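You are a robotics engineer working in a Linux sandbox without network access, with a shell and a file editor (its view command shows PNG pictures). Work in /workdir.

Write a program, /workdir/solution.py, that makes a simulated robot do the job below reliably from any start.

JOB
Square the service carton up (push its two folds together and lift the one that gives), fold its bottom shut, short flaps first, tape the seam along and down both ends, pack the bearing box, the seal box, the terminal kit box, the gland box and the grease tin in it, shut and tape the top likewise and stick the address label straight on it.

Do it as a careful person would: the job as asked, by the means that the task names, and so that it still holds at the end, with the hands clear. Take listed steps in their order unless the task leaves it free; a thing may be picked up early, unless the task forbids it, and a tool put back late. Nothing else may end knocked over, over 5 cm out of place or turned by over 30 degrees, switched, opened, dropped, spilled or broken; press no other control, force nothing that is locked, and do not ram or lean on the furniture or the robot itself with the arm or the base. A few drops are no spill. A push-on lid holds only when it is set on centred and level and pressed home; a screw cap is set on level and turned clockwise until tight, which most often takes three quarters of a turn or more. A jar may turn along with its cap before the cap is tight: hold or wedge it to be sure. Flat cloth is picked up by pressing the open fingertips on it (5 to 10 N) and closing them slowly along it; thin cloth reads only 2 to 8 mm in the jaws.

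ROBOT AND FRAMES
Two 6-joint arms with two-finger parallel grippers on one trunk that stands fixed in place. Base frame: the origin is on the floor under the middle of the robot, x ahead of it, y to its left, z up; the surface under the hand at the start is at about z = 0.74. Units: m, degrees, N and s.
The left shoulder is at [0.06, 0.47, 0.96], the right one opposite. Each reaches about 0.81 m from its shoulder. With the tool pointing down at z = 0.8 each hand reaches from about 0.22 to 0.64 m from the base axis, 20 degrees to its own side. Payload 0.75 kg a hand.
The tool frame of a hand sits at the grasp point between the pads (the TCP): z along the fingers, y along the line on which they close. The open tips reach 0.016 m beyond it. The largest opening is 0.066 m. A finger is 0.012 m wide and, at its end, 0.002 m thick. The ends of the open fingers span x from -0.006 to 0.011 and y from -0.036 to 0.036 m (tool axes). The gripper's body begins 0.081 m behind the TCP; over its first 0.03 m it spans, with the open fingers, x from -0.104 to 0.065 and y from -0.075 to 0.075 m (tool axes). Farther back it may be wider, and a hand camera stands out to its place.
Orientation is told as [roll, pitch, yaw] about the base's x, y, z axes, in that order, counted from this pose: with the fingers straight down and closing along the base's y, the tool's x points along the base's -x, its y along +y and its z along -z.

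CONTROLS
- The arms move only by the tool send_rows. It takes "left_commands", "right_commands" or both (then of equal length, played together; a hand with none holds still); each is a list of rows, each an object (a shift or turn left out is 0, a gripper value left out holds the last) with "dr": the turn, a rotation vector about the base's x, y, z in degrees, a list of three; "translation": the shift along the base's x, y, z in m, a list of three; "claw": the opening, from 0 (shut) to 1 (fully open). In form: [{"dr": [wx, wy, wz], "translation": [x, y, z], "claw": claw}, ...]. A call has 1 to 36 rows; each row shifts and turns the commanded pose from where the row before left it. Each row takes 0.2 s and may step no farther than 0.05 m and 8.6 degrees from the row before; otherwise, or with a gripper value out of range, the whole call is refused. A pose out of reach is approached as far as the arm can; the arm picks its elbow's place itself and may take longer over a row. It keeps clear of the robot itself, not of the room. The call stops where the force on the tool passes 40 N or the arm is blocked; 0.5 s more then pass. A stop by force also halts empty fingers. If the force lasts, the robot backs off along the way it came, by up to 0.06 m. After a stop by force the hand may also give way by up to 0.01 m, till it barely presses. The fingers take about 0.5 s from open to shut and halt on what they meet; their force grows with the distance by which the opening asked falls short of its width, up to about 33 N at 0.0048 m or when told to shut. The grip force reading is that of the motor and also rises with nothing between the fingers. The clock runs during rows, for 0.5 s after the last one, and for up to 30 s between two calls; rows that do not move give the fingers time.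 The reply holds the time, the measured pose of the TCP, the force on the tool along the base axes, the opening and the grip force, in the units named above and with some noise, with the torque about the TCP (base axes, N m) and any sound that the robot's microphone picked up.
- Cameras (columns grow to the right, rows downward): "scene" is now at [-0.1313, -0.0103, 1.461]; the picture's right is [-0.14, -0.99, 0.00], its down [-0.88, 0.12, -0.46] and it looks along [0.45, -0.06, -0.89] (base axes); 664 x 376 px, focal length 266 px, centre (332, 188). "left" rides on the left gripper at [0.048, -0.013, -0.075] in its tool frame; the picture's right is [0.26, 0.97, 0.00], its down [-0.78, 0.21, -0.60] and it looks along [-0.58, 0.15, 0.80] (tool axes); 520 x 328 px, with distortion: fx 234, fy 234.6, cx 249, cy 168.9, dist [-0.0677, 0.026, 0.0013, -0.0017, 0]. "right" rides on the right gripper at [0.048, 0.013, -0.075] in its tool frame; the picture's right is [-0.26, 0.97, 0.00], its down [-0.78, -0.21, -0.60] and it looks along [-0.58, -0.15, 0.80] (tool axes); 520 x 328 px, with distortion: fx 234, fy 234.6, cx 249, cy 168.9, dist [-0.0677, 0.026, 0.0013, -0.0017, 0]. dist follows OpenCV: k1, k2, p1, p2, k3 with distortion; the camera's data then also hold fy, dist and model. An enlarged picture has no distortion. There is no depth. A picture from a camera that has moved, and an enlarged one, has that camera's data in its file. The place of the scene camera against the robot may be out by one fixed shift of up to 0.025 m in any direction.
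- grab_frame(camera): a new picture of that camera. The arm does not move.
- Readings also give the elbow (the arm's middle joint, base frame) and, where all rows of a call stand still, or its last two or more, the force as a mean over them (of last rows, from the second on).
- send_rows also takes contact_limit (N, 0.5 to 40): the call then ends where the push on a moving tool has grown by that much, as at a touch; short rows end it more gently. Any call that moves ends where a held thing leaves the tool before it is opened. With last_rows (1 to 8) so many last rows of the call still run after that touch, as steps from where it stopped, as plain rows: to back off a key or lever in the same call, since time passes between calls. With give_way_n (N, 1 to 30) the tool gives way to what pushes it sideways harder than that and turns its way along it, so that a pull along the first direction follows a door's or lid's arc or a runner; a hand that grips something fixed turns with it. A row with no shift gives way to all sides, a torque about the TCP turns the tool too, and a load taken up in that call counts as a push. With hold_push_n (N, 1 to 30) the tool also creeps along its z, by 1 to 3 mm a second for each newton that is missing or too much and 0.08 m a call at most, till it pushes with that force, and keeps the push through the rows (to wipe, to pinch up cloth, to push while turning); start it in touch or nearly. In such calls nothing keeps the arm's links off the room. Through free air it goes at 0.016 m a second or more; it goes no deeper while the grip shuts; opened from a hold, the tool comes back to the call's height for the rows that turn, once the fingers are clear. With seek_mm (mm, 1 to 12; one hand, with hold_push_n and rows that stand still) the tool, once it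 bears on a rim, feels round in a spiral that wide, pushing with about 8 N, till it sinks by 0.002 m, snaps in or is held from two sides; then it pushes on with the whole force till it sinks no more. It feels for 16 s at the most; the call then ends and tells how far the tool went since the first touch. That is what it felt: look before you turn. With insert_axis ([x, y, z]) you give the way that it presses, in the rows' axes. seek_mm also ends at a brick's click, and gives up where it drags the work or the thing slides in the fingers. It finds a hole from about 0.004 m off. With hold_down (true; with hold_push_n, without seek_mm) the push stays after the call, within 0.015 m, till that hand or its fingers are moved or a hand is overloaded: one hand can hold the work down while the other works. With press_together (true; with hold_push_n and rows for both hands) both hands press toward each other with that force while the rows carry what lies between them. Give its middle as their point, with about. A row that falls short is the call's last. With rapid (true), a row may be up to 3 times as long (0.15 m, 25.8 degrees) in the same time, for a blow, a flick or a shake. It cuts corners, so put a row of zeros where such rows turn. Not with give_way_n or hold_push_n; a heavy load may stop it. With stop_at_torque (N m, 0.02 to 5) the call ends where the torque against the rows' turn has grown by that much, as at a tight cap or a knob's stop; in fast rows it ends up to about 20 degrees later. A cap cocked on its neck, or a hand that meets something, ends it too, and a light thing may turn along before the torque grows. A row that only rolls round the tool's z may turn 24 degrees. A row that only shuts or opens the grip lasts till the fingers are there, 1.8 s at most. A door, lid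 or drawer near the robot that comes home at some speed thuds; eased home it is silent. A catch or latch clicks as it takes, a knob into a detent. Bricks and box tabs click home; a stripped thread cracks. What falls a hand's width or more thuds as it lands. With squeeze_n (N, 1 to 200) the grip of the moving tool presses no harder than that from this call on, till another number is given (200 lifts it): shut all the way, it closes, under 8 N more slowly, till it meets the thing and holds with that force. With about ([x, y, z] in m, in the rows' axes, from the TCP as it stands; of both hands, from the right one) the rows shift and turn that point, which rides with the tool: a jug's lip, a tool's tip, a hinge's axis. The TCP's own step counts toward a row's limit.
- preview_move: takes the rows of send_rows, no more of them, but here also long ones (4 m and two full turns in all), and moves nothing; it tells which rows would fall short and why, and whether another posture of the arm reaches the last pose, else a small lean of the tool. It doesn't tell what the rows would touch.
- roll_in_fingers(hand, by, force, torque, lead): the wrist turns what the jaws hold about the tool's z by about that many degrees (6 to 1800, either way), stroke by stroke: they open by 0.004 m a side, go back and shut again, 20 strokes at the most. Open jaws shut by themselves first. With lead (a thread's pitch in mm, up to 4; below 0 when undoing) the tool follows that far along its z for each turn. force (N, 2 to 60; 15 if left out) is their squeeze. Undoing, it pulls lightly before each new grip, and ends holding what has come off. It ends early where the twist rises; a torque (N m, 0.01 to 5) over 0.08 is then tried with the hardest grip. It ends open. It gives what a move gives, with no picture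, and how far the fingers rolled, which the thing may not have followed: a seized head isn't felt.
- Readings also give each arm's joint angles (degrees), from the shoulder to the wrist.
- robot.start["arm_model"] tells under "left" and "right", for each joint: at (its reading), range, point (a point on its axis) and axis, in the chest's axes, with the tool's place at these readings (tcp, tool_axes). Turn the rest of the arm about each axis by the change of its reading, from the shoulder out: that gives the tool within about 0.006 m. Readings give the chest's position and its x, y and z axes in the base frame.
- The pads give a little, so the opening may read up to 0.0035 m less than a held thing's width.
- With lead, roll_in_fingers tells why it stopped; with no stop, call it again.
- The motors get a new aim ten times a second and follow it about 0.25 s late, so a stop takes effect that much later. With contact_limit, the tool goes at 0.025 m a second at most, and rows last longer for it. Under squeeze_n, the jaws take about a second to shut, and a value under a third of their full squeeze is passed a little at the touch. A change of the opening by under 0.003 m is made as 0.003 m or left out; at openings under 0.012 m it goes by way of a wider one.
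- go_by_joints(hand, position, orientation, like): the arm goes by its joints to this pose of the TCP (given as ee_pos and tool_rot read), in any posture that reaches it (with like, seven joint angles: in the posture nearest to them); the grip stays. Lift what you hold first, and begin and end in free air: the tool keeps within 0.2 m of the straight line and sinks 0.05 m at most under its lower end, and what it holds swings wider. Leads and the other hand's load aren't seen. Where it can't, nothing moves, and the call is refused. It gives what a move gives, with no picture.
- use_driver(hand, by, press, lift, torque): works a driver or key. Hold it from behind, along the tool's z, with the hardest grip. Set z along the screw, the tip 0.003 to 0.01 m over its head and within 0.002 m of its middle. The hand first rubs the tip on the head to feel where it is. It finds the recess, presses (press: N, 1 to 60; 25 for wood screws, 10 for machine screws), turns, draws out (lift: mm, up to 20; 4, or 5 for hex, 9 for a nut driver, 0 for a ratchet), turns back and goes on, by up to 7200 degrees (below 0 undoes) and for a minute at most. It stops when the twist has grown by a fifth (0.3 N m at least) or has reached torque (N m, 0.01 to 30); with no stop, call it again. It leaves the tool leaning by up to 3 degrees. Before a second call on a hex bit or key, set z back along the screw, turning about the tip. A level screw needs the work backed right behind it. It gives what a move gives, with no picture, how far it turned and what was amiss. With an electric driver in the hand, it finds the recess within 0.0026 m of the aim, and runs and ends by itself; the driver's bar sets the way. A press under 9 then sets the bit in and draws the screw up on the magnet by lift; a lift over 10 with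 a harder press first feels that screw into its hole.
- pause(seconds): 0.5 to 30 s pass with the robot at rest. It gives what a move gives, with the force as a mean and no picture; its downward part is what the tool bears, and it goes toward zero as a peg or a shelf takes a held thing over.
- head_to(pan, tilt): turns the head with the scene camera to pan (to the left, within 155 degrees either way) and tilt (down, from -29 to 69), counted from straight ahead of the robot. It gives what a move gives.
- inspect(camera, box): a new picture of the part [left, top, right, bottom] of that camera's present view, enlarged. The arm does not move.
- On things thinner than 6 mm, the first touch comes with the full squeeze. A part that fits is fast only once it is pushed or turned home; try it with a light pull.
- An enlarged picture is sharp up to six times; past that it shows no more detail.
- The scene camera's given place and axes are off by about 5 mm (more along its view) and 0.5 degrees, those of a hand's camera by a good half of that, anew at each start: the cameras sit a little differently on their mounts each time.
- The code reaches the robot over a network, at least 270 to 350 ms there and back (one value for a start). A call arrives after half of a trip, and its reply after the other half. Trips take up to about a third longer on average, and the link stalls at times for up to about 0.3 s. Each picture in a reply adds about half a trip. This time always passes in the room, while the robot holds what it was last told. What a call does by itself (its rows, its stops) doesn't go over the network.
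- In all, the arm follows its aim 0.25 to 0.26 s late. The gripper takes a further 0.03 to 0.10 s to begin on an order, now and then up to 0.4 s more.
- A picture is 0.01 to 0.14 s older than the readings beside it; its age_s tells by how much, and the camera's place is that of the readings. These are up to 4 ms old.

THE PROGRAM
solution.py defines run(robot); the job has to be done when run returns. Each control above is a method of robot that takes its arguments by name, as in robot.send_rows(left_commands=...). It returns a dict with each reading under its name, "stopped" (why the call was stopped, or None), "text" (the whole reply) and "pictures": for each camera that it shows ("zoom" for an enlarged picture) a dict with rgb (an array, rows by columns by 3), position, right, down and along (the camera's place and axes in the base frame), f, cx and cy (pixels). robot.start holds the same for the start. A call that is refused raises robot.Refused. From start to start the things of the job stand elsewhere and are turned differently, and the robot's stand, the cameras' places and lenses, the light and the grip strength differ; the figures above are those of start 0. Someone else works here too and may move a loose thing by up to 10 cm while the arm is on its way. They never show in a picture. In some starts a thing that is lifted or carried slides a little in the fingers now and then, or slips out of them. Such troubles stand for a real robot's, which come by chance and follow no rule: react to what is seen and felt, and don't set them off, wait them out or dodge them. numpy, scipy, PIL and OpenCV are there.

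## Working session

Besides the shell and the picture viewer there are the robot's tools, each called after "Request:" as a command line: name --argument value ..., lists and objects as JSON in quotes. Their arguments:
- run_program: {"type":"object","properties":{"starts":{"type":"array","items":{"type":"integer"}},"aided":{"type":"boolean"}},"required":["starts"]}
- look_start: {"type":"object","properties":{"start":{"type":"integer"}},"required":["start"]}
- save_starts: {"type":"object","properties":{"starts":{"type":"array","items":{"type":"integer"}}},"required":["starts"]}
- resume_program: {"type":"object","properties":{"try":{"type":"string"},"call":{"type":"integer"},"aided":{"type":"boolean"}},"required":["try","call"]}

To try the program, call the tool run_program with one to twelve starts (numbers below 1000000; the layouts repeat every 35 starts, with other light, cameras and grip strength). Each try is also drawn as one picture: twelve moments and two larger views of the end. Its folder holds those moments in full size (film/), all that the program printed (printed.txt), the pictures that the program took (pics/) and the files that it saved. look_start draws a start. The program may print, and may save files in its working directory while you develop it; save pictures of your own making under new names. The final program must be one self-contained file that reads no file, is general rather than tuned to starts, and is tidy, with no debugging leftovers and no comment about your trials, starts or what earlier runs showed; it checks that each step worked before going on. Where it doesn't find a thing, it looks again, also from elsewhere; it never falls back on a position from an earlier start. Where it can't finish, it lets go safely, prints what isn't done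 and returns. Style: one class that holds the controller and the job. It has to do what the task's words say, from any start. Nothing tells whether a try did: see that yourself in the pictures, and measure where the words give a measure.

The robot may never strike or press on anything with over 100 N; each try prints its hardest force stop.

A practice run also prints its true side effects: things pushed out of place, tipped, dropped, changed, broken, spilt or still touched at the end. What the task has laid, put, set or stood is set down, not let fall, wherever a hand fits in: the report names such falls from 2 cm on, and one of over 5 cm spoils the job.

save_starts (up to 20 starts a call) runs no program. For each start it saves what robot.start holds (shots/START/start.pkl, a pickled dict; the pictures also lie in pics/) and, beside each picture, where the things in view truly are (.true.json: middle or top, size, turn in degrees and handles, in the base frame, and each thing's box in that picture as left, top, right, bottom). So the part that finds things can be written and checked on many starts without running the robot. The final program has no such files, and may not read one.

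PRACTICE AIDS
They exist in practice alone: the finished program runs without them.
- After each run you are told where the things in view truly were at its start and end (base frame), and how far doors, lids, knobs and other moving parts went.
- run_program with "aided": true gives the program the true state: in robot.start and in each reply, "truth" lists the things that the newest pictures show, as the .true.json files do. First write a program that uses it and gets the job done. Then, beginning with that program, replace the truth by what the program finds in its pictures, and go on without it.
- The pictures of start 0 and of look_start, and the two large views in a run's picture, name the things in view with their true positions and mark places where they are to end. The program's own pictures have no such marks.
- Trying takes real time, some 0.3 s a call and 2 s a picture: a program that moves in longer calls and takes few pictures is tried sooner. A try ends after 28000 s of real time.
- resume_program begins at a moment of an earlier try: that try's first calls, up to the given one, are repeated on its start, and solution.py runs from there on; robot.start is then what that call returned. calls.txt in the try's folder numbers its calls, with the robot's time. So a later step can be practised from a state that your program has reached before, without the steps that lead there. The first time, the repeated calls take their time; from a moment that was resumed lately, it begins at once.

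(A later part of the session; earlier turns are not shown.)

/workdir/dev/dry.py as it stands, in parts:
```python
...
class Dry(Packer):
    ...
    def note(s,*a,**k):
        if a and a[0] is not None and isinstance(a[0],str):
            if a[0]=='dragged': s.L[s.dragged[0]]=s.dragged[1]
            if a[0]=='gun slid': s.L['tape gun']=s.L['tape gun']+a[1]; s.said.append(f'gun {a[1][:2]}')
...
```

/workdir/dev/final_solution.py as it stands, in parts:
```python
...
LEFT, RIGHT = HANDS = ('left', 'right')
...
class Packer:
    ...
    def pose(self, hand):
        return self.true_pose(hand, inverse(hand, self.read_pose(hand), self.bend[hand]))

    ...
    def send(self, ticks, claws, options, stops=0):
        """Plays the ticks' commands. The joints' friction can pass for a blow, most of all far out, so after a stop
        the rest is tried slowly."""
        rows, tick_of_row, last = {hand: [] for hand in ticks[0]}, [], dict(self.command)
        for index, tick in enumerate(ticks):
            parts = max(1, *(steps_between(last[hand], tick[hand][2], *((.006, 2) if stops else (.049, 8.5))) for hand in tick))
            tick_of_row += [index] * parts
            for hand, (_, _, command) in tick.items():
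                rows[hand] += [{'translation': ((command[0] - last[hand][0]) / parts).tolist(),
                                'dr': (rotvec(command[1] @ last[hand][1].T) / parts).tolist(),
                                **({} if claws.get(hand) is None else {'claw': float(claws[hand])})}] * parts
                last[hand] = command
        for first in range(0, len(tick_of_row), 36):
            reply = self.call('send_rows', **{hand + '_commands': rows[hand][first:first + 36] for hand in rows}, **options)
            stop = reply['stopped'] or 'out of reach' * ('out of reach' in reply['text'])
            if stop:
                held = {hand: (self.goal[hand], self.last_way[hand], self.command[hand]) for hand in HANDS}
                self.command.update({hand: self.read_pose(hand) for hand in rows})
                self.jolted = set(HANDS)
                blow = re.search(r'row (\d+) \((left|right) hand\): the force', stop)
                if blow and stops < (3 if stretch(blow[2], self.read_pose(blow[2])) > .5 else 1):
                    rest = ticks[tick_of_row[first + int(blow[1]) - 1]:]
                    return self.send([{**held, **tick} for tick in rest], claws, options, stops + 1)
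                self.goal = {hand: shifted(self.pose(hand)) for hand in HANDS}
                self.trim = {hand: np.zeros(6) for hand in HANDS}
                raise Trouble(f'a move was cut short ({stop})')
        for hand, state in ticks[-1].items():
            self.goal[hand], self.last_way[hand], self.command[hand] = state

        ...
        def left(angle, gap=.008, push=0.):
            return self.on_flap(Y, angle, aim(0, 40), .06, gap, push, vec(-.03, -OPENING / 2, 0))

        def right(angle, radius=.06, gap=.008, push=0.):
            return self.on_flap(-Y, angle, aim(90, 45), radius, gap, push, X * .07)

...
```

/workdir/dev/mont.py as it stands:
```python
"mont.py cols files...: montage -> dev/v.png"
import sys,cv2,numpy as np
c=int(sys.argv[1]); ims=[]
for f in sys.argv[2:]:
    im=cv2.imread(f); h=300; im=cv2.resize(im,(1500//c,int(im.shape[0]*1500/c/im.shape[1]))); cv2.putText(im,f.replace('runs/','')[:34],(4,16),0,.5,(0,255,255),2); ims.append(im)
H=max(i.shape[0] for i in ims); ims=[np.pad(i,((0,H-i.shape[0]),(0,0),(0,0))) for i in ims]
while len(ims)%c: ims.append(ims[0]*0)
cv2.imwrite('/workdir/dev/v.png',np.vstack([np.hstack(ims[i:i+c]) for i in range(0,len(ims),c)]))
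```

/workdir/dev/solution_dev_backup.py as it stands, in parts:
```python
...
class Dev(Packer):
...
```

Request:
run_program --starts '[30,31,32,33,34]'

```text
start 30: the program ran to its end; ended at 2255 s after 1058 calls; force stops 0; side effects: none; picture: runs/122_start30/film.png
truly, at the start (base frame, m): service carton middle [0.384, -0.016, 0.742], turned -94.0 degrees; bearing box middle [0.325, 0.177, 0.757], turned 31.0 degrees; service carton inside top [0.339, -0.013, 0.828], turned -94.0 degrees; seal box middle [0.311, 0.294, 0.752], turned -154.0 degrees; terminal kit box middle [0.285, 0.401, 0.758], turned 107.0 degrees; gland box middle [0.526, 0.342, 0.756], turned -106.0 degrees; grease tin middle [0.247, -0.371, 0.758], turned -100.0 degrees; address label middle [0.523, 0.198, 0.815], turned -66.0 degrees; service carton front bottom flap middle [0.29, -0.009, 0.742], turned to 0.0 degrees (shut 90.0, open 0.0); service carton left bottom flap middle [0.297, 0.026, 0.749], turned to 0.0 degrees (shut 90.0, open 0.0); service carton back bottom flap middle [0.277, -0.178, 0.752], turned to 0.0 degrees (shut 90.0, open 0.0); service carton left wall middle [0.387, 0.019, 0.749], turned to 2.0 degrees (shut 90.0, open 0.0); service carton back wall middle [0.371, -0.185, 0.752], turned to 178.0 degrees (shut 90.0, open 0.0); label feeder middle [0.547, 0.209, 0.777], turned -66.0 degrees; service carton left top flap middle [0.476, 0.012, 0.749], turned to 0.0 degrees (shut 90.0, open 0.0); service carton front top flap middle [0.477, -0.023, 0.742], turned to 0.0 degrees (shut 90.0, open 0.0)
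truly, at the end (base frame, m): service carton middle [0.321, -0.131, 0.792], turned 154.0 degrees; address label middle [0.341, -0.091, 0.845], turned -116.0 degrees; service carton front top flap middle [0.339, -0.092, 0.843], turned to 90.2 degrees (shut 90.0, open 0.0); service carton left top flap middle [0.431, -0.087, 0.839], turned to 89.9 degrees (shut 90.0, open 0.0); service carton right top flap middle [0.288, -0.02, 0.839], turned to 89.9 degrees (shut 90.0, open 0.0); service carton back top flap middle [0.38, -0.015, 0.843], turned to 89.9 degrees (shut 90.0, open 0.0); service carton left wall middle [0.469, -0.106, 0.792], turned to 90.9 degrees (shut 90.0, open 0.0); service carton right wall middle [0.25, -0.001, 0.792], turned to 90.9 degrees (shut 90.0, open 0.0); service carton back wall middle [0.398, 0.024, 0.792], turned to 89.1 degrees (shut 90.0, open 0.0); label feeder middle [0.547, 0.209, 0.777], turned -66.0 degrees; red tape gun middle [0.454, -0.454, 0.769], turned -2.0 degrees; parcel tape roll middle [0.44, 0.465, 0.764], turned -90.0 degrees
truly, parts that move: service carton front bottom flap turns from 90 (shut) to 0 (open) degrees: 0 at the start, -0.4 to 90.3 on the way, 89.4 at the end; service carton left bottom flap turns from 90 (shut) to 0 (open) degrees: 0 at the start, -40.1 to 151.8 on the way, 89.7 at the end; service carton back bottom flap turns from 90 (shut) to 0 (open) degrees: 0 at the start, -0.8 to 90.4 on the way, 90 at the end; service carton left wall turns from 90 (shut) to 0 (open) degrees: 2 at the start, 2 to 135 on the way, 90.9 at the end; service carton back wall turns from 90 (shut) to 0 (open) degrees: 178 at the start, 45 to 178 on the way, 89.1 at the end; service carton left top flap turns from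 90 (shut) to 0 (open) degrees: 0 at the start, -0.2 to 131.6 on the way, 89.9 at the end; service carton front top flap turns from 90 (shut) to 0 (open) degrees: 0 at the start, -72 to 90.3 on the way, 90.2 at the end; service carton back top flap turns from 90 (shut) to 0 (open) degrees: 0 at the start, -27.3 to 90.3 on the way, 89.9 at the end
Trying to pick up the gland box: the gland box is not where it was.
Trying to tape the top: the tape gun has slid in the fingers.
The carton is packed, taped and labelled.

start 31: the program ran to its end; ended at 1970 s after 933 calls; force stops 0; side effects: none; picture: runs/122_start31/film.png
truly, at the start (base frame, m): service carton middle [0.376, 0.071, 0.742], turned -86.0 degrees; bearing box middle [0.349, 0.275, 0.757], turned -20.0 degrees; service carton inside top [0.331, 0.069, 0.828], turned -86.0 degrees; seal box middle [0.407, 0.37, 0.752], turned 51.0 degrees; terminal kit box middle [0.47, 0.261, 0.758], turned 27.0 degrees; gland box middle [0.297, 0.422, 0.756], turned 123.0 degrees; grease tin middle [0.249, -0.309, 0.758], turned -100.0 degrees; address label middle [0.515, 0.404, 0.815], turned -89.0 degrees; parcel tape roll middle [0.44, 0.565, 0.764], turned -90.0 degrees; label feeder middle [0.541, 0.404, 0.777], turned -89.0 degrees; service carton front bottom flap middle [0.282, 0.065, 0.742], turned to 0.0 degrees (shut 90.0, open 0.0); service carton back bottom flap middle [0.293, -0.104, 0.752], turned to 0.0 degrees (shut 90.0, open 0.0); service carton left bottom flap middle [0.284, 0.101, 0.749], turned to 0.0 degrees (shut 90.0, open 0.0); service carton back wall middle [0.387, -0.098, 0.752], turned to 178.0 degrees (shut 90.0, open 0.0); service carton left wall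 middle [0.373, 0.106, 0.749], turned to 2.0 degrees (shut 90.0, open 0.0); service carton left top flap middle [0.463, 0.112, 0.749], turned to 0.0 degrees (shut 90.0, open 0.0)
truly, at the end (base frame, m): service carton middle [0.31, -0.126, 0.792], turned 153.0 degrees; address label middle [0.338, -0.088, 0.845], turned -117.0 degrees; service carton front top flap middle [0.33, -0.088, 0.843], turned to 90.2 degrees (shut 90.0, open 0.0); service carton left top flap middle [0.423, -0.085, 0.839], turned to 89.9 degrees (shut 90.0, open 0.0); service carton right top flap middle [0.282, -0.016, 0.839], turned to 89.9 degrees (shut 90.0, open 0.0); service carton back top flap middle [0.376, -0.013, 0.843], turned to 89.9 degrees (shut 90.0, open 0.0); red tape gun middle [0.43, -0.306, 0.769], turned 35.0 degrees; service carton left wall middle [0.461, -0.106, 0.792], turned to 92.1 degrees (shut 90.0, open 0.0); service carton back wall middle [0.395, 0.025, 0.792], turned to 87.9 degrees (shut 90.0, open 0.0); service carton right wall middle [0.244, 0.005, 0.792], turned to 92.1 degrees (shut 90.0, open 0.0)
truly, parts that move: service carton front bottom flap turns from 90 (shut) to 0 (open) degrees: 0 at the start, -0.3 to 90.4 on the way, 90 at the end; service carton back bottom flap turns from 90 (shut) to 0 (open) degrees: 0 at the start, 0 to 90.4 on the way, 90 at the end; service carton left bottom flap turns from 90 (shut) to 0 (open) degrees: 0 at the start, -39.6 to 151.8 on the way, 89.7 at the end; service carton back wall turns from 90 (shut) to 0 (open) degrees: 178 at the start, 45 to 178 on the way, 87.9 at the end; service carton left wall turns from 90 (shut) to 0 (open) degrees: 2 at the start, 2 to 135 on the way, 92.1 at the end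; service carton left top flap turns from 90 (shut) to 0 (open) degrees: 0 at the start, -0.1 to 131.6 on the way, 89.9 at the end; service carton front top flap turns from 90 (shut) to 0 (open) degrees: 0 at the start, -72.7 to 90.3 on the way, 90.2 at the end; service carton back top flap turns from 90 (shut) to 0 (open) degrees: 0 at the start, -28.4 to 90.3 on the way, 89.9 at the end
The carton is packed, taped and labelled.

start 32: the program ran to its end; ended at 2004 s after 914 calls; force stops 0; side effects: none; picture: runs/122_start32/film.png
truly, at the start (base frame, m): service carton middle [0.441, -0.038, 0.742], turned -83.0 degrees; bearing box middle [0.358, 0.191, 0.757], turned 5.0 degrees; service carton inside top [0.396, -0.043, 0.828], turned -83.0 degrees; seal box middle [0.363, 0.282, 0.752], turned -145.0 degrees; terminal kit box middle [0.478, 0.195, 0.758], turned 136.0 degrees; gland box middle [0.533, 0.343, 0.756], turned -19.0 degrees; grease tin middle [0.381, -0.364, 0.758], turned -77.0 degrees; address label middle [0.651, 0.29, 0.815], turned -85.0 degrees; service carton back bottom flap middle [0.368, -0.217, 0.752], turned to 0.0 degrees (shut 90.0, open 0.0); service carton front bottom flap middle [0.347, -0.049, 0.742], turned to 0.0 degrees (shut 90.0, open 0.0); service carton left bottom flap middle [0.347, -0.013, 0.749], turned to 0.0 degrees (shut 90.0, open 0.0); service carton back wall middle [0.461, -0.206, 0.752], turned to 178.0 degrees (shut 90.0, open 0.0); service carton left wall middle [0.436, -0.003, 0.749], turned to 2.0 degrees (shut 90.0, open 0.0); service carton back top flap middle [0.554, -0.195, 0.752], turned to 0.0 degrees (shut 90.0, open 0.0); service carton front top flap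 middle [0.534, -0.026, 0.742], turned to 0.0 degrees (shut 90.0, open 0.0); service carton left top flap middle [0.526, 0.008, 0.749], turned to 0.0 degrees (shut 90.0, open 0.0)
truly, at the end (base frame, m): service carton middle [0.339, -0.132, 0.792], turned 152.0 degrees; address label middle [0.359, -0.092, 0.845], turned -119.0 degrees; service carton front top flap middle [0.36, -0.094, 0.843], turned to 90.3 degrees (shut 90.0, open 0.0); service carton left top flap middle [0.451, -0.093, 0.839], turned to 90.0 degrees (shut 90.0, open 0.0); service carton right top flap middle [0.312, -0.02, 0.839], turned to 90.0 degrees (shut 90.0, open 0.0); service carton back top flap middle [0.404, -0.019, 0.843], turned to 89.9 degrees (shut 90.0, open 0.0); service carton left wall middle [0.489, -0.114, 0.792], turned to 91.0 degrees (shut 90.0, open 0.0); service carton right wall middle [0.275, 0.001, 0.792], turned to 91.0 degrees (shut 90.0, open 0.0); service carton back wall middle [0.424, 0.019, 0.792], turned to 89.0 degrees (shut 90.0, open 0.0)
truly, parts that move: service carton back bottom flap turns from 90 (shut) to 0 (open) degrees: 0 at the start, 0 to 90.3 on the way, 90 at the end; service carton front bottom flap turns from 90 (shut) to 0 (open) degrees: 0 at the start, -0.5 to 90.3 on the way, 90 at the end; service carton left bottom flap turns from 90 (shut) to 0 (open) degrees: 0 at the start, -39.9 to 151.6 on the way, 89.7 at the end; service carton back wall turns from 90 (shut) to 0 (open) degrees: 178 at the start, 45 to 178 on the way, 89 at the end; service carton left wall turns from 90 (shut) to 0 (open) degrees: 2 at the start, 2 to 135 on the way, 91 at the end; service carton back top flap turns from 90 (shut) to 0 (open) degrees: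 0 at the start, -28.4 to 90.3 on the way, 89.9 at the end; service carton front top flap turns from 90 (shut) to 0 (open) degrees: 0 at the start, -73.5 to 90.3 on the way, 90.3 at the end; service carton left top flap turns from 90 (shut) to 0 (open) degrees: 0 at the start, 0 to 131.7 on the way, 90 at the end
The carton is packed, taped and labelled.

start 33: the program ran to its end; ended at 1027 s after 489 calls; force stops 3, the hardest at 48 N; side effects: none; picture: runs/122_start33/film.png
truly, at the start (base frame, m): service carton middle [0.411, 0.134, 0.742], turned -90.0 degrees; bearing box middle [0.284, 0.513, 0.757], turned 11.0 degrees; service carton inside top [0.367, 0.134, 0.828], turned -90.0 degrees; seal box middle [0.303, 0.311, 0.752], turned 12.0 degrees; terminal kit box middle [0.433, 0.379, 0.758], turned 60.0 degrees; gland box middle [0.398, 0.476, 0.756], turned 77.0 degrees; grease tin middle [0.258, -0.205, 0.758], turned -100.0 degrees; address label middle [0.56, 0.359, 0.815], turned -111.0 degrees; service carton back bottom flap middle [0.317, -0.036, 0.752], turned to 0.0 degrees (shut 90.0, open 0.0); service carton front bottom flap middle [0.318, 0.134, 0.742], turned to 0.0 degrees (shut 90.0, open 0.0); service carton left bottom flap middle [0.321, 0.169, 0.749], turned to 0.0 degrees (shut 90.0, open 0.0); service carton back wall middle [0.411, -0.036, 0.752], turned to 178.0 degrees (shut 90.0, open 0.0); service carton left wall middle [0.411, 0.169, 0.749], turned to 2.0 degrees (shut 90.0, open 0.0); service carton back top flap middle [0.505, -0.036, 0.752], turned to 0.0 degrees (shut 90.0, open 0.0); parcel tape roll middle [0.44, 0.615, 0.764], turned -90.0 degrees; service carton front top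 flap middle [0.505, 0.134, 0.742], turned to 0.0 degrees (shut 90.0, open 0.0)
truly, at the end (base frame, m): service carton middle [0.49, -0.077, 0.872], turned 14.0 degrees; bearing box middle [0.284, 0.513, 0.757], turned 11.0 degrees; service carton inside top [0.469, 0.006, 0.919], turned 14.0 degrees; seal box middle [0.303, 0.311, 0.752], turned 12.0 degrees; terminal kit box middle [0.433, 0.379, 0.758], turned 60.0 degrees; gland box middle [0.398, 0.476, 0.756], turned 77.0 degrees; grease tin middle [0.258, -0.205, 0.758], turned -100.0 degrees; address label middle [0.56, 0.359, 0.815], turned -111.0 degrees; service carton back bottom flap middle [0.463, 0.05, 0.926], turned to 90.0 degrees (shut 90.0, open 0.0); service carton back wall middle [0.453, 0.093, 0.876], turned to 91.8 degrees (shut 90.0, open 0.0); service carton left bottom flap middle [0.395, -0.014, 0.92], turned to 91.7 degrees (shut 90.0, open 0.0); service carton left wall middle [0.353, -0.022, 0.874], turned to 88.2 degrees (shut 90.0, open 0.0); service carton front bottom flap middle [0.48, -0.036, 0.924], turned to 90.1 degrees (shut 90.0, open 0.0); red tape gun middle [0.454, -0.244, 0.769], turned 15.0 degrees; service carton back top flap middle [0.452, 0.094, 0.783], turned to 1.6 degrees (shut 90.0, open 0.0); service carton front top flap middle [0.497, -0.104, 0.789], turned to -42.9 degrees (shut 90.0, open 0.0)
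truly, parts that move: service carton back bottom flap turns from 90 (shut) to 0 (open) degrees: 0 at the start, 0 to 90.4 on the way, 90 at the end; service carton front bottom flap turns from 90 (shut) to 0 (open) degrees: 0 at the start, -1.5 to 90.4 on the way, 90.1 at the end; service carton left bottom flap turns from 90 (shut) to 0 (open) degrees: 0 at the start, -38.8 to 151.9 on the way, 91.7 at the end; service carton back wall turns from 90 (shut) to 0 (open) degrees: 178 at the start, 45 to 178 on the way, 91.8 at the end; service carton left wall turns from 90 (shut) to 0 (open) degrees: 2 at the start, 2 to 135 on the way, 88.2 at the end; service carton back top flap turns from 90 (shut) to 0 (open) degrees: 0 at the start, -0.8 to 7.2 on the way, 1.6 at the end; service carton front top flap turns from 90 (shut) to 0 (open) degrees: 0 at the start, -86.1 to 3.6 on the way, -42.9 at the end; service carton left top flap turns from 90 (shut) to 0 (open) degrees: 0 at the start, -0.1 to 0 on the way, -0.1 at the end
Trying to stand it on its bottom: a move was cut short (stopped in row 9 (right hand): the force on the tool passed its limit at 40 N (the readings are from after the stop); the commanded pose is now the measured one).
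Trying to open it: a pose is out of reach.
Trying to open it: a pose is out of reach.
Trying to open it: a pose is out of reach.
Trying to open it: a pose is out of reach.
Not done: open it; pack the bearing box; pack the seal box; pack the terminal kit box; pack the gland box; pack the grease tin; bend the front flap up again; fold the short top flaps; turn the carton back; fold the long top flaps; tape the top; stick the label on

start 34: the program ran to its end; ended at 1936 s after 940 calls; force stops 0; side effects: none; picture: runs/122_start34/film.png
truly, at the start (base frame, m): service carton middle [0.445, 0.026, 0.742], turned -81.0 degrees; bearing box middle [0.337, 0.224, 0.757], turned -116.0 degrees; service carton inside top [0.401, 0.019, 0.828], turned -81.0 degrees; seal box middle [0.311, 0.338, 0.752], turned -3.0 degrees; terminal kit box middle [0.477, 0.365, 0.758], turned 80.0 degrees; gland box middle [0.466, 0.24, 0.756], turned -66.0 degrees; grease tin middle [0.325, -0.289, 0.758], turned -103.0 degrees; address label middle [0.578, 0.283, 0.815], turned -85.0 degrees; service carton back bottom flap middle [0.378, -0.157, 0.752], turned to 0.0 degrees (shut 90.0, open 0.0); service carton front bottom flap middle [0.353, 0.011, 0.742], turned to 0.0 degrees (shut 90.0, open 0.0); service carton back wall middle [0.471, -0.142, 0.752], turned to 178.0 degrees (shut 90.0, open 0.0); service carton left bottom flap middle [0.351, 0.047, 0.749], turned to 0.0 degrees (shut 90.0, open 0.0); service carton left wall middle [0.44, 0.06, 0.749], turned to 2.0 degrees (shut 90.0, open 0.0); service carton back top flap middle [0.564, -0.128, 0.752], turned to 0.0 degrees (shut 90.0, open 0.0); service carton front top flap middle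 [0.538, 0.04, 0.742], turned to 0.0 degrees (shut 90.0, open 0.0); service carton left top flap middle [0.529, 0.074, 0.749], turned to 0.0 degrees (shut 90.0, open 0.0)
truly, at the end (base frame, m): service carton middle [0.315, -0.132, 0.792], turned 152.0 degrees; address label middle [0.337, -0.096, 0.845], turned -119.0 degrees; service carton front top flap middle [0.335, -0.093, 0.843], turned to 90.3 degrees (shut 90.0, open 0.0); service carton left top flap middle [0.427, -0.092, 0.839], turned to 90.0 degrees (shut 90.0, open 0.0); service carton right top flap middle [0.287, -0.019, 0.839], turned to 90.0 degrees (shut 90.0, open 0.0); service carton back top flap middle [0.379, -0.018, 0.843], turned to 89.9 degrees (shut 90.0, open 0.0); service carton left wall middle [0.465, -0.113, 0.792], turned to 90.9 degrees (shut 90.0, open 0.0); service carton right wall middle [0.25, 0.002, 0.792], turned to 90.9 degrees (shut 90.0, open 0.0); service carton back wall middle [0.399, 0.02, 0.792], turned to 89.1 degrees (shut 90.0, open 0.0); red tape gun middle [0.466, -0.406, 0.769], turned 0.0 degrees
truly, parts that move: service carton back bottom flap turns from 90 (shut) to 0 (open) degrees: 0 at the start, 0 to 90.3 on the way, 90 at the end; service carton front bottom flap turns from 90 (shut) to 0 (open) degrees: 0 at the start, -0.6 to 90.3 on the way, 90 at the end; service carton back wall turns from 90 (shut) to 0 (open) degrees: 178 at the start, 45 to 178 on the way, 89.1 at the end; service carton left bottom flap turns from 90 (shut) to 0 (open) degrees: 0 at the start, -39.5 to 151.4 on the way, 89.7 at the end; service carton left wall turns from 90 (shut) to 0 (open) degrees: 2 at the start, 2 to 135 on the way, 90.9 at the end; service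 carton back top flap turns from 90 (shut) to 0 (open) degrees: 0 at the start, -27.3 to 90.3 on the way, 89.9 at the end; service carton front top flap turns from 90 (shut) to 0 (open) degrees: 0 at the start, -71.6 to 90.3 on the way, 90.3 at the end; service carton left top flap turns from 90 (shut) to 0 (open) degrees: 0 at the start, 0 to 131.7 on the way, 90 at the end
Trying to turn it lengthwise: a move was cut short (out of reach).
The carton is packed, taped and labelled.
```

View /workdir/runs/122_start33/film.png

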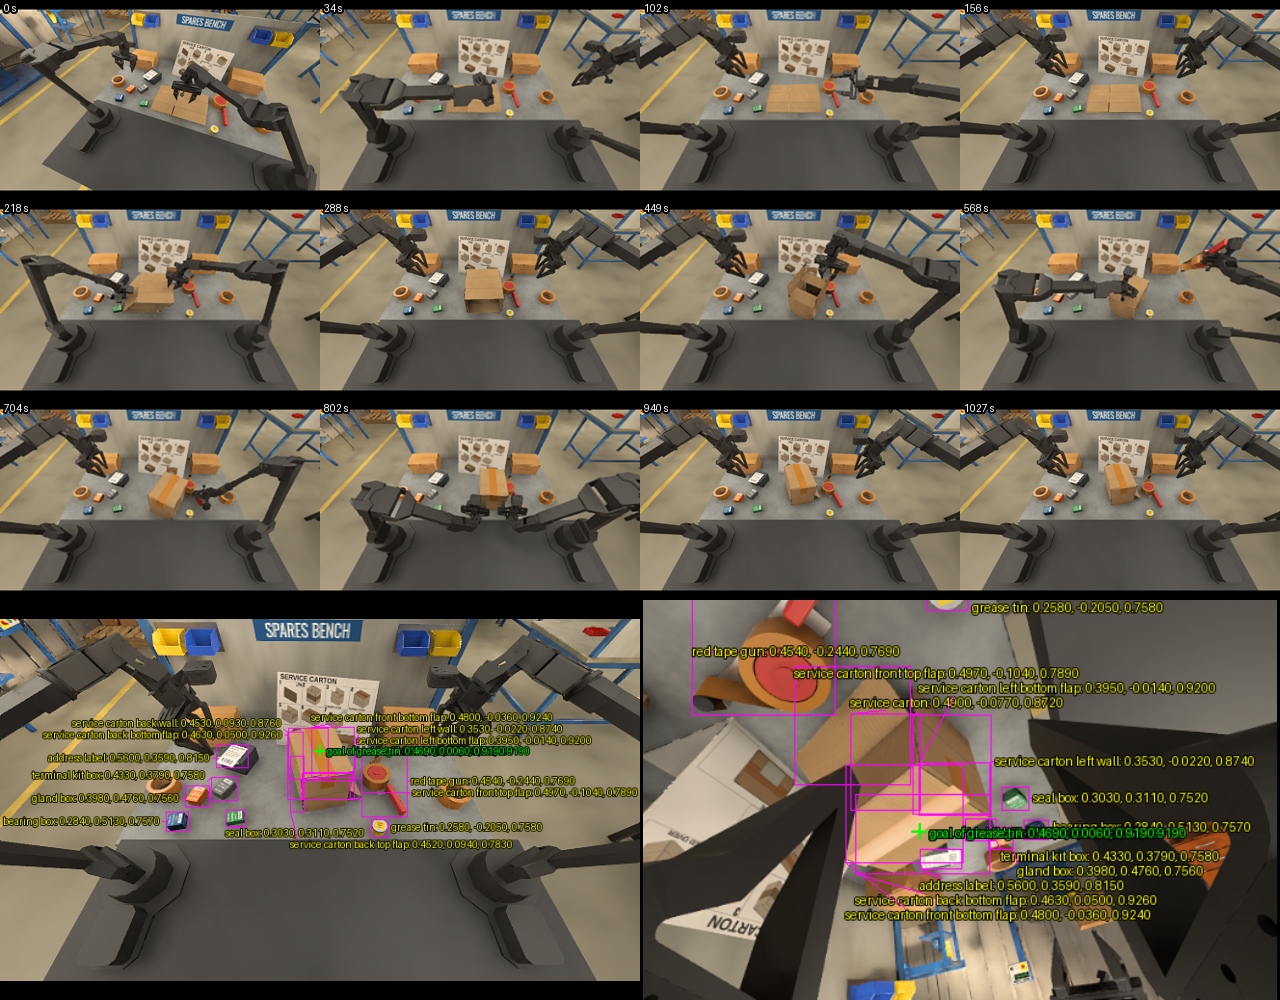

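```bash
cd /workdir; sed -n '425,480p' runs/122_start33/calls.txt | tr '\n' ';' | sed 's/send_rows/r/g'; ls runs/122_start33/pics/ | grep png | tail -32 | tr '\n' ' '; ls runs/122_start33/film
```

```text
425 901.3 s inspect;426 904.1 s grab_frame;427 905.2 s inspect;428 907.3 s r;429 908.9 s r;430 910.2 s r;431 911.4 s r;432 913.2 s r;433 914.9 s r;434 916.1 s r;435 917.3 s r;436 918.5 s r;437 918.9 s inspect;438 919.3 s grab_frame;439 919.8 s grab_frame;440 921.6 s r;441 922.0 s inspect;442 936.3 s r;443 936.6 s inspect;444 939.6 s grab_frame;445 940.7 s inspect;446 942.7 s r;447 944.4 s r;448 945.6 s r;449 946.9 s r;450 948.7 s r;451 950.4 s r;452 951.6 s r;453 952.8 s r;454 954.1 s r;455 954.4 s inspect;456 954.9 s grab_frame;457 955.4 s grab_frame;458 957.2 s r;459 957.6 s inspect;460 971.2 s r;461 971.5 s inspect;462 974.8 s grab_frame;463 975.8 s inspect;464 977.8 s r;465 979.5 s r;466 980.7 s r;467 981.9 s r;468 983.8 s r;469 985.4 s r;470 986.6 s r;471 987.8 s r;472 989.1 s r;473 989.4 s inspect;474 989.9 s grab_frame;475 990.3 s grab_frame;476 992.1 s r;477 992.5 s inspect;478 1009.8 s r;479 1010.1 s inspect;480 1013.3 s grab_frame;463_zoom.png 464_left.png 465_right.png 466_scene.png 467_zoom.png 468_left.png 469_right.png 471_zoom.png 473_zoom.png 474_scene.png 475_zoom.png 485_zoom.png 486_left.png 487_right.png 489_zoom.png 491_zoom.png 492_scene.png 493_zoom.png 503_zoom.png 504_left.png 505_right.png 507_zoom.png 509_zoom.png 510_scene.png 511_zoom.png 521_zoom.png 522_left.png 523_right.png 525_zoom.png 527_zoom.png 528_scene.png 529_zoom.png 00_0s.png
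01_34s.png
02_102s.png
03_156s.png
04_218s.png
05_288s.png
06_449s.png
07_568s.png
08_704s.png
09_802s.png
10_940s.png
11_1027s.png
```

```bash
cd /workdir && awk '$1>=360 && $1<=427 {printf "%s %s %s;", $1,$2,$4}' runs/122_start33/calls.txt | sed 's/send_rows/r/g'; echo; ls runs/122_start33/pics/ | grep png | awk -F_ '$1>385 && $1<463' | tr '\n' ' '
```

```text
360 761.4 r;361 763.6 r;362 764.9 r;363 766.1 r;364 768.7 r;365 772.0 r;366 778.7 r;367 780.8 r;368 782.7 r;369 786.0 r;370 790.7 r;371 791.0 inspect;372 791.5 grab_frame;373 792.0 grab_frame;374 798.9 r;375 800.3 r;376 801.5 r;377 802.9 r;378 804.9 r;379 806.1 r;380 807.4 r;381 809.6 r;382 811.3 r;383 816.0 r;384 817.8 r;385 820.7 r;386 822.5 r;387 824.2 r;388 826.4 r;389 829.9 r;390 830.9 go_by_joints;391 832.7 r;392 834.4 r;393 836.2 r;394 840.9 r;395 841.9 go_by_joints;396 843.1 r;397 843.4 inspect;398 843.9 grab_frame;399 844.4 grab_frame;400 851.2 r;401 852.7 r;402 853.9 r;403 856.0 r;404 857.2 r;405 859.5 r;406 861.1 r;407 865.8 r;408 867.6 r;409 869.1 r;410 872.7 r;411 874.6 r;412 877.8 r;413 878.9 go_by_joints;414 879.9 go_by_joints;415 880.2 inspect;416 880.7 grab_frame;417 881.2 grab_frame;418 882.3 grab_frame;419 882.8 inspect;420 883.3 grab_frame;421 883.8 grab_frame;422 885.7 r;423 886.0 inspect;424 901.0 r;425 901.3 inspect;426 904.1 grab_frame;427 905.2 inspect;
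386_zoom.png 388_zoom.png 389_left.png 390_right.png 391_zoom.png 393_right.png 417_zoom.png 418_left.png 419_right.png 444_zoom.png 445_left.png 447_right.png 
```

```bash
cd /workdir && P=runs/122_start33/pics; python3 dev/mont.py 3 $P/388_zoom.png $P/417_zoom.png $P/418_left.png $P/419_right.png $P/444_zoom.png $P/445_left.png $P/447_right.png runs/122_start33/film/09_802s.png $P/463_zoom.png
```

```text
(no output)
```

View /workdir/dev/v.png

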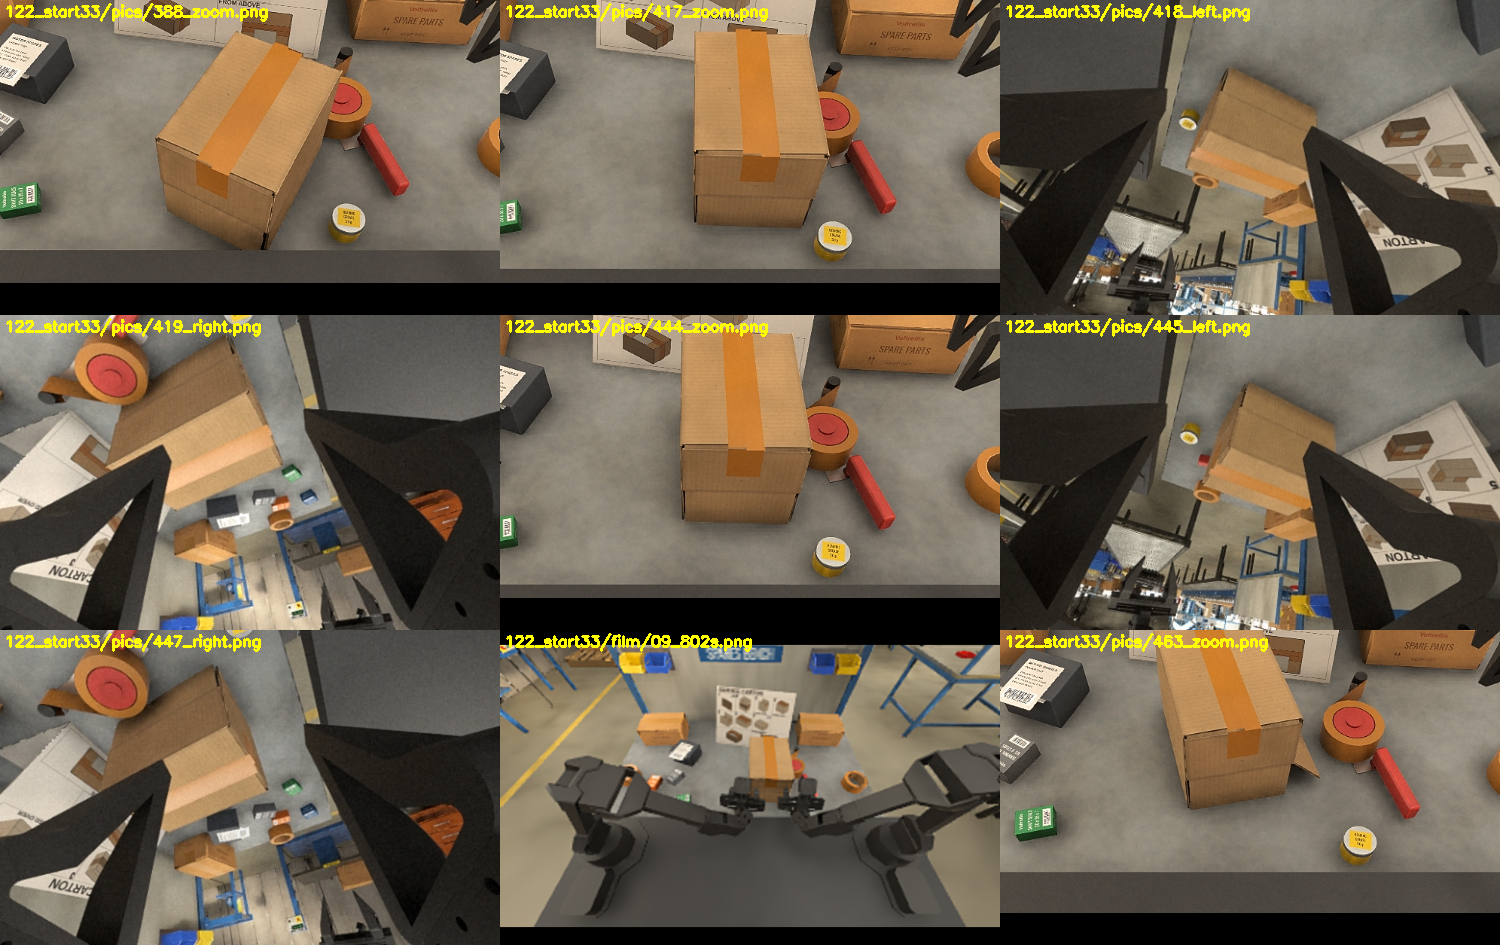

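```bash
cd /workdir && grep -n "def lay_on_end" -A50 src/50_pack.py; cat > /tmp/x_roll.py <<'E'

_mv=Packer.move
def _move(s,left=None,right=None,**k):
    import inspect as I
    if I.stack()[1].function=='both' and I.stack()[2].function=='carry':
        if len(left)==10:
            for i in range(0,10,2):
                _mv(s,left[i:i+2],right[i:i+2],**k); s.note('roll',i,s.reading['left_ft_force'],s.reading['right_ft_force'],s.pose(LEFT)[0],s.pose(RIGHT)[0])
            return
        _mv(s,left,right,**k); s.note('carry',s.reading['left_ft_force'],s.reading['right_ft_force'],s.pose(LEFT)[0],s.pose(RIGHT)[0]); return
    return _mv(s,left,right,**k)
Dev.move=_move; Dev.tries=1
E
python3 dev/go.py -l 13 -x /tmp/x_roll.py
```

```text
4:    def lay_on_end(self):
5-        """Pinches the carton between one fingertip of each hand, turns it straight and rolls it onto its far end."""
6-        def pinching(place, height, roll, gap=0., push=13.):
7-            turn = rz(place[2])
8-            return [at(spot(place, height) + turn @ Y * SIDE[hand] * (.089 + gap),
9-                       turn @ spin(Y * roll) @ aim(-90 * SIDE[hand], 52, -90 * SIDE[hand]),
10-                       turn @ Y * -SIDE[hand] * push * (gap == 0), vec(0, -SIDE[hand] * OPENING / 2, .016)) for hand in HANDS]
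11-
12-        def both(*stages, **options):
13-            self.move(*map(list, zip(*(pinching(*stage) for stage in stages))), **options)
14-
15-        def carry(end, first, last):
16-            start, middle = self.carton, .1235      # standing or lying, the height of its centre of mass
17-            top = middle + .01 + (last - first) * .0006
18-            self.travel(*pinching(start, .23, first, .03), claw=1)
19-            both((start, middle, first, .02), speed=.1)
20-            self.settle(*HANDS)
21-            both((start, middle, first, 0, 0), (start, middle, first), rows=4, speed=.04)
22-            both((start, top, first), (end, top, first), speed=.06, turning=20)
23-            self.note('lifted')  #dev
24-            both(*((end, top, roll) for roll in np.linspace(first, last, 10)), turning=20)
25-            both((end, middle + .012, last), speed=.06)
26-            both((end, middle - .003, last), speed=.02)
27-            self.note('down')  #dev
28-            both((end, middle, last, 0, 0), (end, middle + .005, last, .02), (end, .23, last * .5, .03), rows=3, speed=.1)
29-            self.carton = end
30-
31-        def cost(y):
32-            poses = [pose for x, roll in zip(xs, (-48, 42)) for pose in pinching(vec(x, y, 0), .12, roll, .02)]
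33-            return self.crowding(swept(poses, OPENING), .015) + abs(y - SITE[1]) / 5
34-
35-        xs = self.site[0], max(.41, self.edge + .13)
36-        y = min(np.arange(-.08, .011, .01), key=cost)
37-        carry(vec(xs[0], y, 0), 0, 0)
38-        carry(vec(xs[1], y, 0), -48, 42)
39-        self.carton = self.carton + (-.028, 0, -90)
40-        self.find_carton(lambda _: lying_carton(ON_ITS_END), [], [])
41-
42-    def stand_on_bottom(self):
43-        self.tip_up(ON_ITS_END, vec(max(self.site[0] - .01, self.edge + .09), self.site[1], -90), 68, .025, 30)
44-        self.carton, self.rim = self.carton * (1, 1, 0), RIM_ON_BOTTOM
45-        self.find_standing(0, -10, 8)
46-
47-    def by_flap(self, hand, angle=0., radius=.059, press=0.):
48-        """The waypoint from which a hand grips the long top flap on its side."""
49-        rotation = spin(X * SIDE[hand] * angle) @ aim(0, 20 * (hand == LEFT))
50-        return shifted(self.on_flap(Y * SIDE[hand], angle, rotation, radius, 0, aside=X * -.02 * SIDE[hand]), force=-Z * press)
51-
52-    def grip_long_flaps(self, *hands):
53-        def by_flaps(radius, lift=0.):
54-            return {hand: shifted(self.by_flap(hand, angles[hand], radius), Z * abs(angles[hand]) * lift) for hand in hands}
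```

Request:
run_program --starts '[33]' --aided true

```text
start 33: the program ran to its end; ended at 790 s after 434 calls; force stops 0; side effects: none; picture: runs/123_start33/film.png
truly, at the start (base frame, m): service carton middle [0.411, 0.134, 0.742], turned -90.0 degrees; bearing box middle [0.284, 0.513, 0.757], turned 11.0 degrees; service carton inside top [0.367, 0.134, 0.828], turned -90.0 degrees; seal box middle [0.303, 0.311, 0.752], turned 12.0 degrees; terminal kit box middle [0.433, 0.379, 0.758], turned 60.0 degrees; gland box middle [0.398, 0.476, 0.756], turned 77.0 degrees; grease tin middle [0.258, -0.205, 0.758], turned -100.0 degrees; address label middle [0.56, 0.359, 0.815], turned -111.0 degrees; service carton back bottom flap middle [0.317, -0.036, 0.752], turned to 0.0 degrees (shut 90.0, open 0.0); service carton front bottom flap middle [0.318, 0.134, 0.742], turned to 0.0 degrees (shut 90.0, open 0.0); service carton left bottom flap middle [0.321, 0.169, 0.749], turned to 0.0 degrees (shut 90.0, open 0.0); service carton back wall middle [0.411, -0.036, 0.752], turned to 178.0 degrees (shut 90.0, open 0.0); service carton left wall middle [0.411, 0.169, 0.749], turned to 2.0 degrees (shut 90.0, open 0.0); service carton back top flap middle [0.505, -0.036, 0.752], turned to 0.0 degrees (shut 90.0, open 0.0); parcel tape roll middle [0.44, 0.615, 0.764], turned -90.0 degrees; service carton front top flap middle [0.505, 0.134, 0.742], turned to 0.0 degrees (shut 90.0, open 0.0)
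truly, at the end (base frame, m): service carton middle [0.427, -0.131, 0.876], turned -4.0 degrees; bearing box middle [0.284, 0.513, 0.757], turned 11.0 degrees; service carton inside top [0.432, -0.044, 0.921], turned -4.0 degrees; seal box middle [0.303, 0.311, 0.752], turned 12.0 degrees; terminal kit box middle [0.433, 0.379, 0.758], turned 60.0 degrees; gland box middle [0.398, 0.476, 0.756], turned 77.0 degrees; grease tin middle [0.258, -0.205, 0.758], turned -100.0 degrees; address label middle [0.56, 0.359, 0.815], turned -111.0 degrees; service carton front bottom flap middle [0.43, -0.088, 0.927], turned to 90.0 degrees (shut 90.0, open 0.0); service carton left bottom flap middle [0.357, -0.041, 0.922], turned to 91.7 degrees (shut 90.0, open 0.0); service carton left wall middle [0.314, -0.037, 0.876], turned to 87.7 degrees (shut 90.0, open 0.0); service carton back bottom flap middle [0.441, -0.001, 0.927], turned to 90.0 degrees (shut 90.0, open 0.0); service carton back wall middle [0.444, 0.042, 0.876], turned to 92.3 degrees (shut 90.0, open 0.0); service carton front top flap middle [0.427, -0.13, 0.783], turned to 1.5 degrees (shut 90.0, open 0.0); red tape gun middle [0.454, -0.242, 0.769], turned 16.0 degrees; service carton left top flap middle [0.314, -0.037, 0.787], turned to 0.0 degrees (shut 90.0, open 0.0)
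truly, parts that move: service carton back bottom flap turns from 90 (shut) to 0 (open) degrees: 0 at the start, 0 to 90.3 on the way, 90 at the end; service carton front bottom flap turns from 90 (shut) to 0 (open) degrees: 0 at the start, -0.2 to 90.3 on the way, 90 at the end; service carton left bottom flap turns from 90 (shut) to 0 (open) degrees: 0 at the start, -38.9 to 151.4 on the way, 91.7 at the end; service carton back wall turns from 90 (shut) to 0 (open) degrees: 178 at the start, 45 to 178 on the way, 92.3 at the end; service carton left wall turns from 90 (shut) to 0 (open) degrees: 2 at the start, 2 to 135 on the way, 87.7 at the end; service carton back top flap turns from 90 (shut) to 0 (open) degrees: 0 at the start, -0.4 to 2.2 on the way, 1.1 at the end; service carton front top flap turns from 90 (shut) to 0 (open) degrees: 0 at the start, -0.6 to 6.3 on the way, 1.5 at the end; service carton left top flap turns from 90 (shut) to 0 (open) degrees: 0 at the start, 0 to 0 on the way, 0 at the end
TROUBLE 13 lay_on_end the carton is not seen as it should be
```

```bash
cd /workdir && sed -n '/STEP 12/,$p' runs/123_start33/dbg.txt | cut -c1-230; ls runs/123_start33/pics | grep zoom.png | tail -24 | tr '\n' ' '; grep -h -E "lifted|down \|" runs/117_start4[56]/dbg.txt | cut -c1-160 | head -12
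```

```text
[362] STEP 12 check_tape t 691.6
[366] carton [363m -53m -27.9 90 89.8 90.4 88.3] [537m 641m 841m] | [362m -53m 921m -28 90] bb=90 bt=2 fb=90 lb=92 rb=92 rw=88
[370] tape [609m 612m 611m 616m 596m 589m 596m 586m 561m 545m 514m 517m 503m 490m 440m 437m 451m 472m]
[370] STEP 13 lay_on_end t 703.2
[373] carry [-4.4 2.6 3.6] [-1.7 -2.4 5.2] [427m 73m 847m] [297m -177m 849m] | lag 2 -1 0; -1 -2 -1; | [362m -53m 921m -28 90] bb=90 bt=2 fb=90 lb=92 rb=92 rw=88
[377] carry [-1.4 18 2.2] [-8.8 -15.6 3.4] [424m 57m 847m] [309m -159m 852m] | lag -4 -2 1; -3 -1 -4; | [366m -50m 923m -28 91] bb=90 bt=1 fb=90 lb=92 rb=92 rw=88
[379] carry [11.2 6.3 -6.9] [-6.6 -14.1 1.4] [357m 42m 859m] [350m -203m 861m] | lag -7 -0 -2; 0 1 -3; | [358m -82m 933m -2 91] bb=90 bt=1 fb=90 lb=92 rb=92 rw=88
[380] lifted | lag -7 -0 -2; 0 1 -3; | [358m -82m 933m -2 91] bb=90 bt=1 fb=90 lb=92 rb=92 rw=88
[382] roll 0 [9.6 5.9 -7.4] [-6.1 -14.7 2.4] [356m 42m 859m] [351m -203m 861m] | lag -6 -0 -2; -1 1 -4; | [358m -82m 933m -2 91] bb=90 bt=1 fb=90 lb=92 rb=92 rw=88
[384] roll 2 [8.9 7.1 -5.8] [-5.2 -14.2 1.3] [356m 42m 859m] [351m -203m 861m] | lag -6 -0 -2; -1 1 -4; | [358m -82m 933m -1000m 91] bb=90 bt=1 fb=90 lb=92 rb=92 rw=88
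[386] roll 4 [7.6 7.2 -6.2] [-3.3 -14 2.4] [356m 42m 859m] [351m -203m 861m] | lag -6 -0 -2; -1 1 -4; | [358m -82m 934m -1000m 91] bb=90 bt=1 fb=90 lb=92 rb=92 rw=88
[388] roll 6 [7.5 9.7 -5.8] [-3.9 -14.7 1.5] [356m 42m 860m] [352m -203m 861m] | lag -6 -0 -2; -2 1 -4; | [358m -82m 934m -1000m 91] bb=90 bt=1 fb=90 lb=92 rb=92 rw=88
[390] roll 8 [6 10.4 -6] [-3.2 -13.1 1.6] [356m 42m 860m] [352m -203m 861m] | lag -6 -0 -2; -2 1 -4; | [358m -82m 934m -1000m 90] bb=90 bt=1 fb=90 lb=92 rb=92 rw=88
[392] carry [6.8 8.7 -7.6] [3.6 -11.3 -7.5] [355m 42m 860m] [352m -203m 862m] | lag -5 0 -0; -2 1 -3; | [358m -82m 935m -1000m 91] bb=90 bt=1 fb=90 lb=92 rb=92 rw=88
[394] carry [100m 14.6 4] [2 -13.4 4.8] [356m 42m 849m] [352m -204m 848m] | lag -6 0 -5; -2 2 -4; | [353m -84m 922m -1000m 89] bb=90 bt=1 fb=90 lb=92 rb=92 rw=88
[395] down | lag -6 0 -5; -2 2 -4; | [353m -84m 922m -1000m 89] bb=90 bt=1 fb=90 lb=92 rb=92 rw=88
[397] carry [-100m -500m -6.4] [200m 1 -6.9] [349m 71m 953m] [348m -234m 952m] | lag 1 1 1; 2 2 2; | [351m -84m 921m 0 90] bb=90 bt=1 fb=90 lb=92 rb=92 rw=88
[400] carry [-3.2 5.6 4.1] [-4.7 -2.3 5.2] [361m 61m 854m] [363m -222m 854m] | lag 1 1 -2; -1 0 -1; | [351m -84m 921m 0 90] bb=90 bt=1 fb=90 lb=92 rb=92 rw=88
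[404] carry [-6.5 22 5] [-5.9 -16.5 2.9] [362m 43m 852m] [366m -203m 853m] | lag -0 -1 1; -4 1 0; | [354m -82m 923m 0 90] bb=90 bt=1 fb=90 lb=92 rb=92 rw=88
[406] carry [-8.5 21.3 1.5] [-7.4 -16.7 1.9] [421m 42m 915m] [421m -203m 918m] | lag 1 -1 2; 1 1 -1; | [413m -81m 987m -1000m 91] bb=90 bt=1 fb=90 lb=92 rb=92 rw=88
[407] lifted | lag 1 -1 2; 1 1 -1; | [413m -81m 987m -1000m 91] bb=90 bt=1 fb=90 lb=92 rb=92 rw=88
[409] roll 0 [-200m 14.2 -7.5] [-1.5 -14.1 -6.7] [419m 43m 911m] [421m -202m 916m] | lag 1 -1 4; -1 0 -1; | [419m -80m 986m -1000m 92] bb=90 bt=1 fb=90 lb=92 rb=92 rw=88
[411] roll 2 [-6.9 19.3 2.5] [-7.9 -14.7 1.7] [413m 43m 910m] [416m -203m 912m] | lag 2 -1 2; -1 1 0; | [419m -80m 987m -1000m 92] bb=90 bt=1 fb=90 lb=92 rb=92 rw=88
[413] roll 4 [-10.6 20.1 500m] [-8.2 -15.2 600m] [407m 42m 907m] [411m -203m 911m] | lag 2 -0 4; -2 1 0; | [421m -80m 987m 0 93] bb=90 bt=1 fb=90 lb=92 rb=92 rw=88
[415] roll 6 [-12.8 20.2 800m] [-8.1 -15.6 1.9] [402m 42m 909m] [406m -203m 912m] | lag 2 0 3; -2 2 0; | [423m -80m 988m 0 93] bb=90 bt=1 fb=90 lb=92 rb=92 rw=88
[417] roll 8 [-12.7 20.4 900m] [-7.2 -17.2 1.5] [397m 41m 911m] [402m -203m 915m] | lag 3 1 5; -3 2 1; | [424m -81m 988m 0 92] bb=90 bt=1 fb=90 lb=92 rb=92 rw=88
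[419] carry [1.5 14.2 3] [2.1 -13 5.1] [399m 43m 860m] [404m -204m 866m] | lag 0 -1 3; -5 2 -3; | [418m -68m 952m 4 101] bb=90 bt=1 fb=90 ft=2 lb=92 rb=92 rw=88
[421] carry [-11.5 22.1 3.5] [-7.1 -17.5 11.1] [402m 45m 846m] [406m -203m 855m] | lag -3 -3 3; -7 1 -6; | [419m -61m 943m 3 105] bb=90 fb=90 ft=6 lb=92 rb=92 rw=88
[422] down | lag -3 -3 3; -7 1 -6; | [419m -60m 943m 3 105] bb=90 fb=90 ft=6 lb=92 rb=92 rw=88
[424] carry [11.9 -7.8 -3.5] [7.4 2.4 -1.3] [405m 71m 951m] [403m -232m 951m] | lag -0 1 4; 1 1 3; | [432m -44m 921m -4 90] bb=90 bt=1 fb=90 ft=6 lb=92 rb=92 rw=88
[428] carton [403m -76m -94.7] [158m 159m 315m] | [432m -44m 921m -4 90] bb=90 bt=1 fb=90 ft=2 lb=92 rb=92 rw=88
[432] carton [406m -40m -95.8] [327m 344m 377m] | [432m -44m 921m -4 90] bb=90 bt=1 fb=90 ft=2 lb=92 rb=92 rw=88
[433] TROUBLE the carton is not seen as it should be [1528 888]
425_zoom.png 427_zoom.png 429_zoom.png 431_zoom.png 434_zoom.png 436_zoom.png 438_zoom.png 439_zoom.png 441_zoom.png 444_zoom.png 448_zoom.png 450_zoom.png 451_zoom.png 453_zoom.png 455_zoom.png 457_zoom.png 459_zoom.png 462_zoom.png 464_zoom.png 466_zoom.png 467_zoom.png 469_zoom.png 471_zoom.png 475_zoom.png [435] lifted | lag -7 -2 -1; -2 1 -1; | [349m -13m 933m -1000m 90] bb=90 fb=90 lb=92 rb=91 rw=88
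[439] down | lag -6 -2 -3; -6 2 -2; | [350m -13m 922m 0 90] bb=90 fb=90 lb=92 rb=91 rw=88
[445] lifted | lag -2 -2 -3; -2 1 -5; | [408m -12m 989m 0 91] bb=90 fb=90 lb=92 rb=91 rw=88
[449] down | lag -4 2 -6; -7 4 -2; | [472m -17m 868m 90 89] bb=90 fb=90 lb=92 rb=90 rw=88
[466] lifted | lag -5 -0 -3; 3 -1 -1; | [349m -77m 933m -2 90] bb=90 fb=90 lb=92 rb=92 rw=88
[470] down | lag -4 -0 -5; -1 -0 -2; | [350m -77m 922m -1000m 90] bb=90 fb=90 lb=92 rb=92 rw=88
[478] lifted | lag -4 -1 -1; 2 -1 1; | [409m -77m 985m -2 90] bb=90 fb=90 lb=92 rb=92 rw=88
[482] down | lag -10 0 -3; -1 -1 -1; | [471m -80m 867m 88 88] bb=90 fb=90 lb=92 rb=91 rw=88
```

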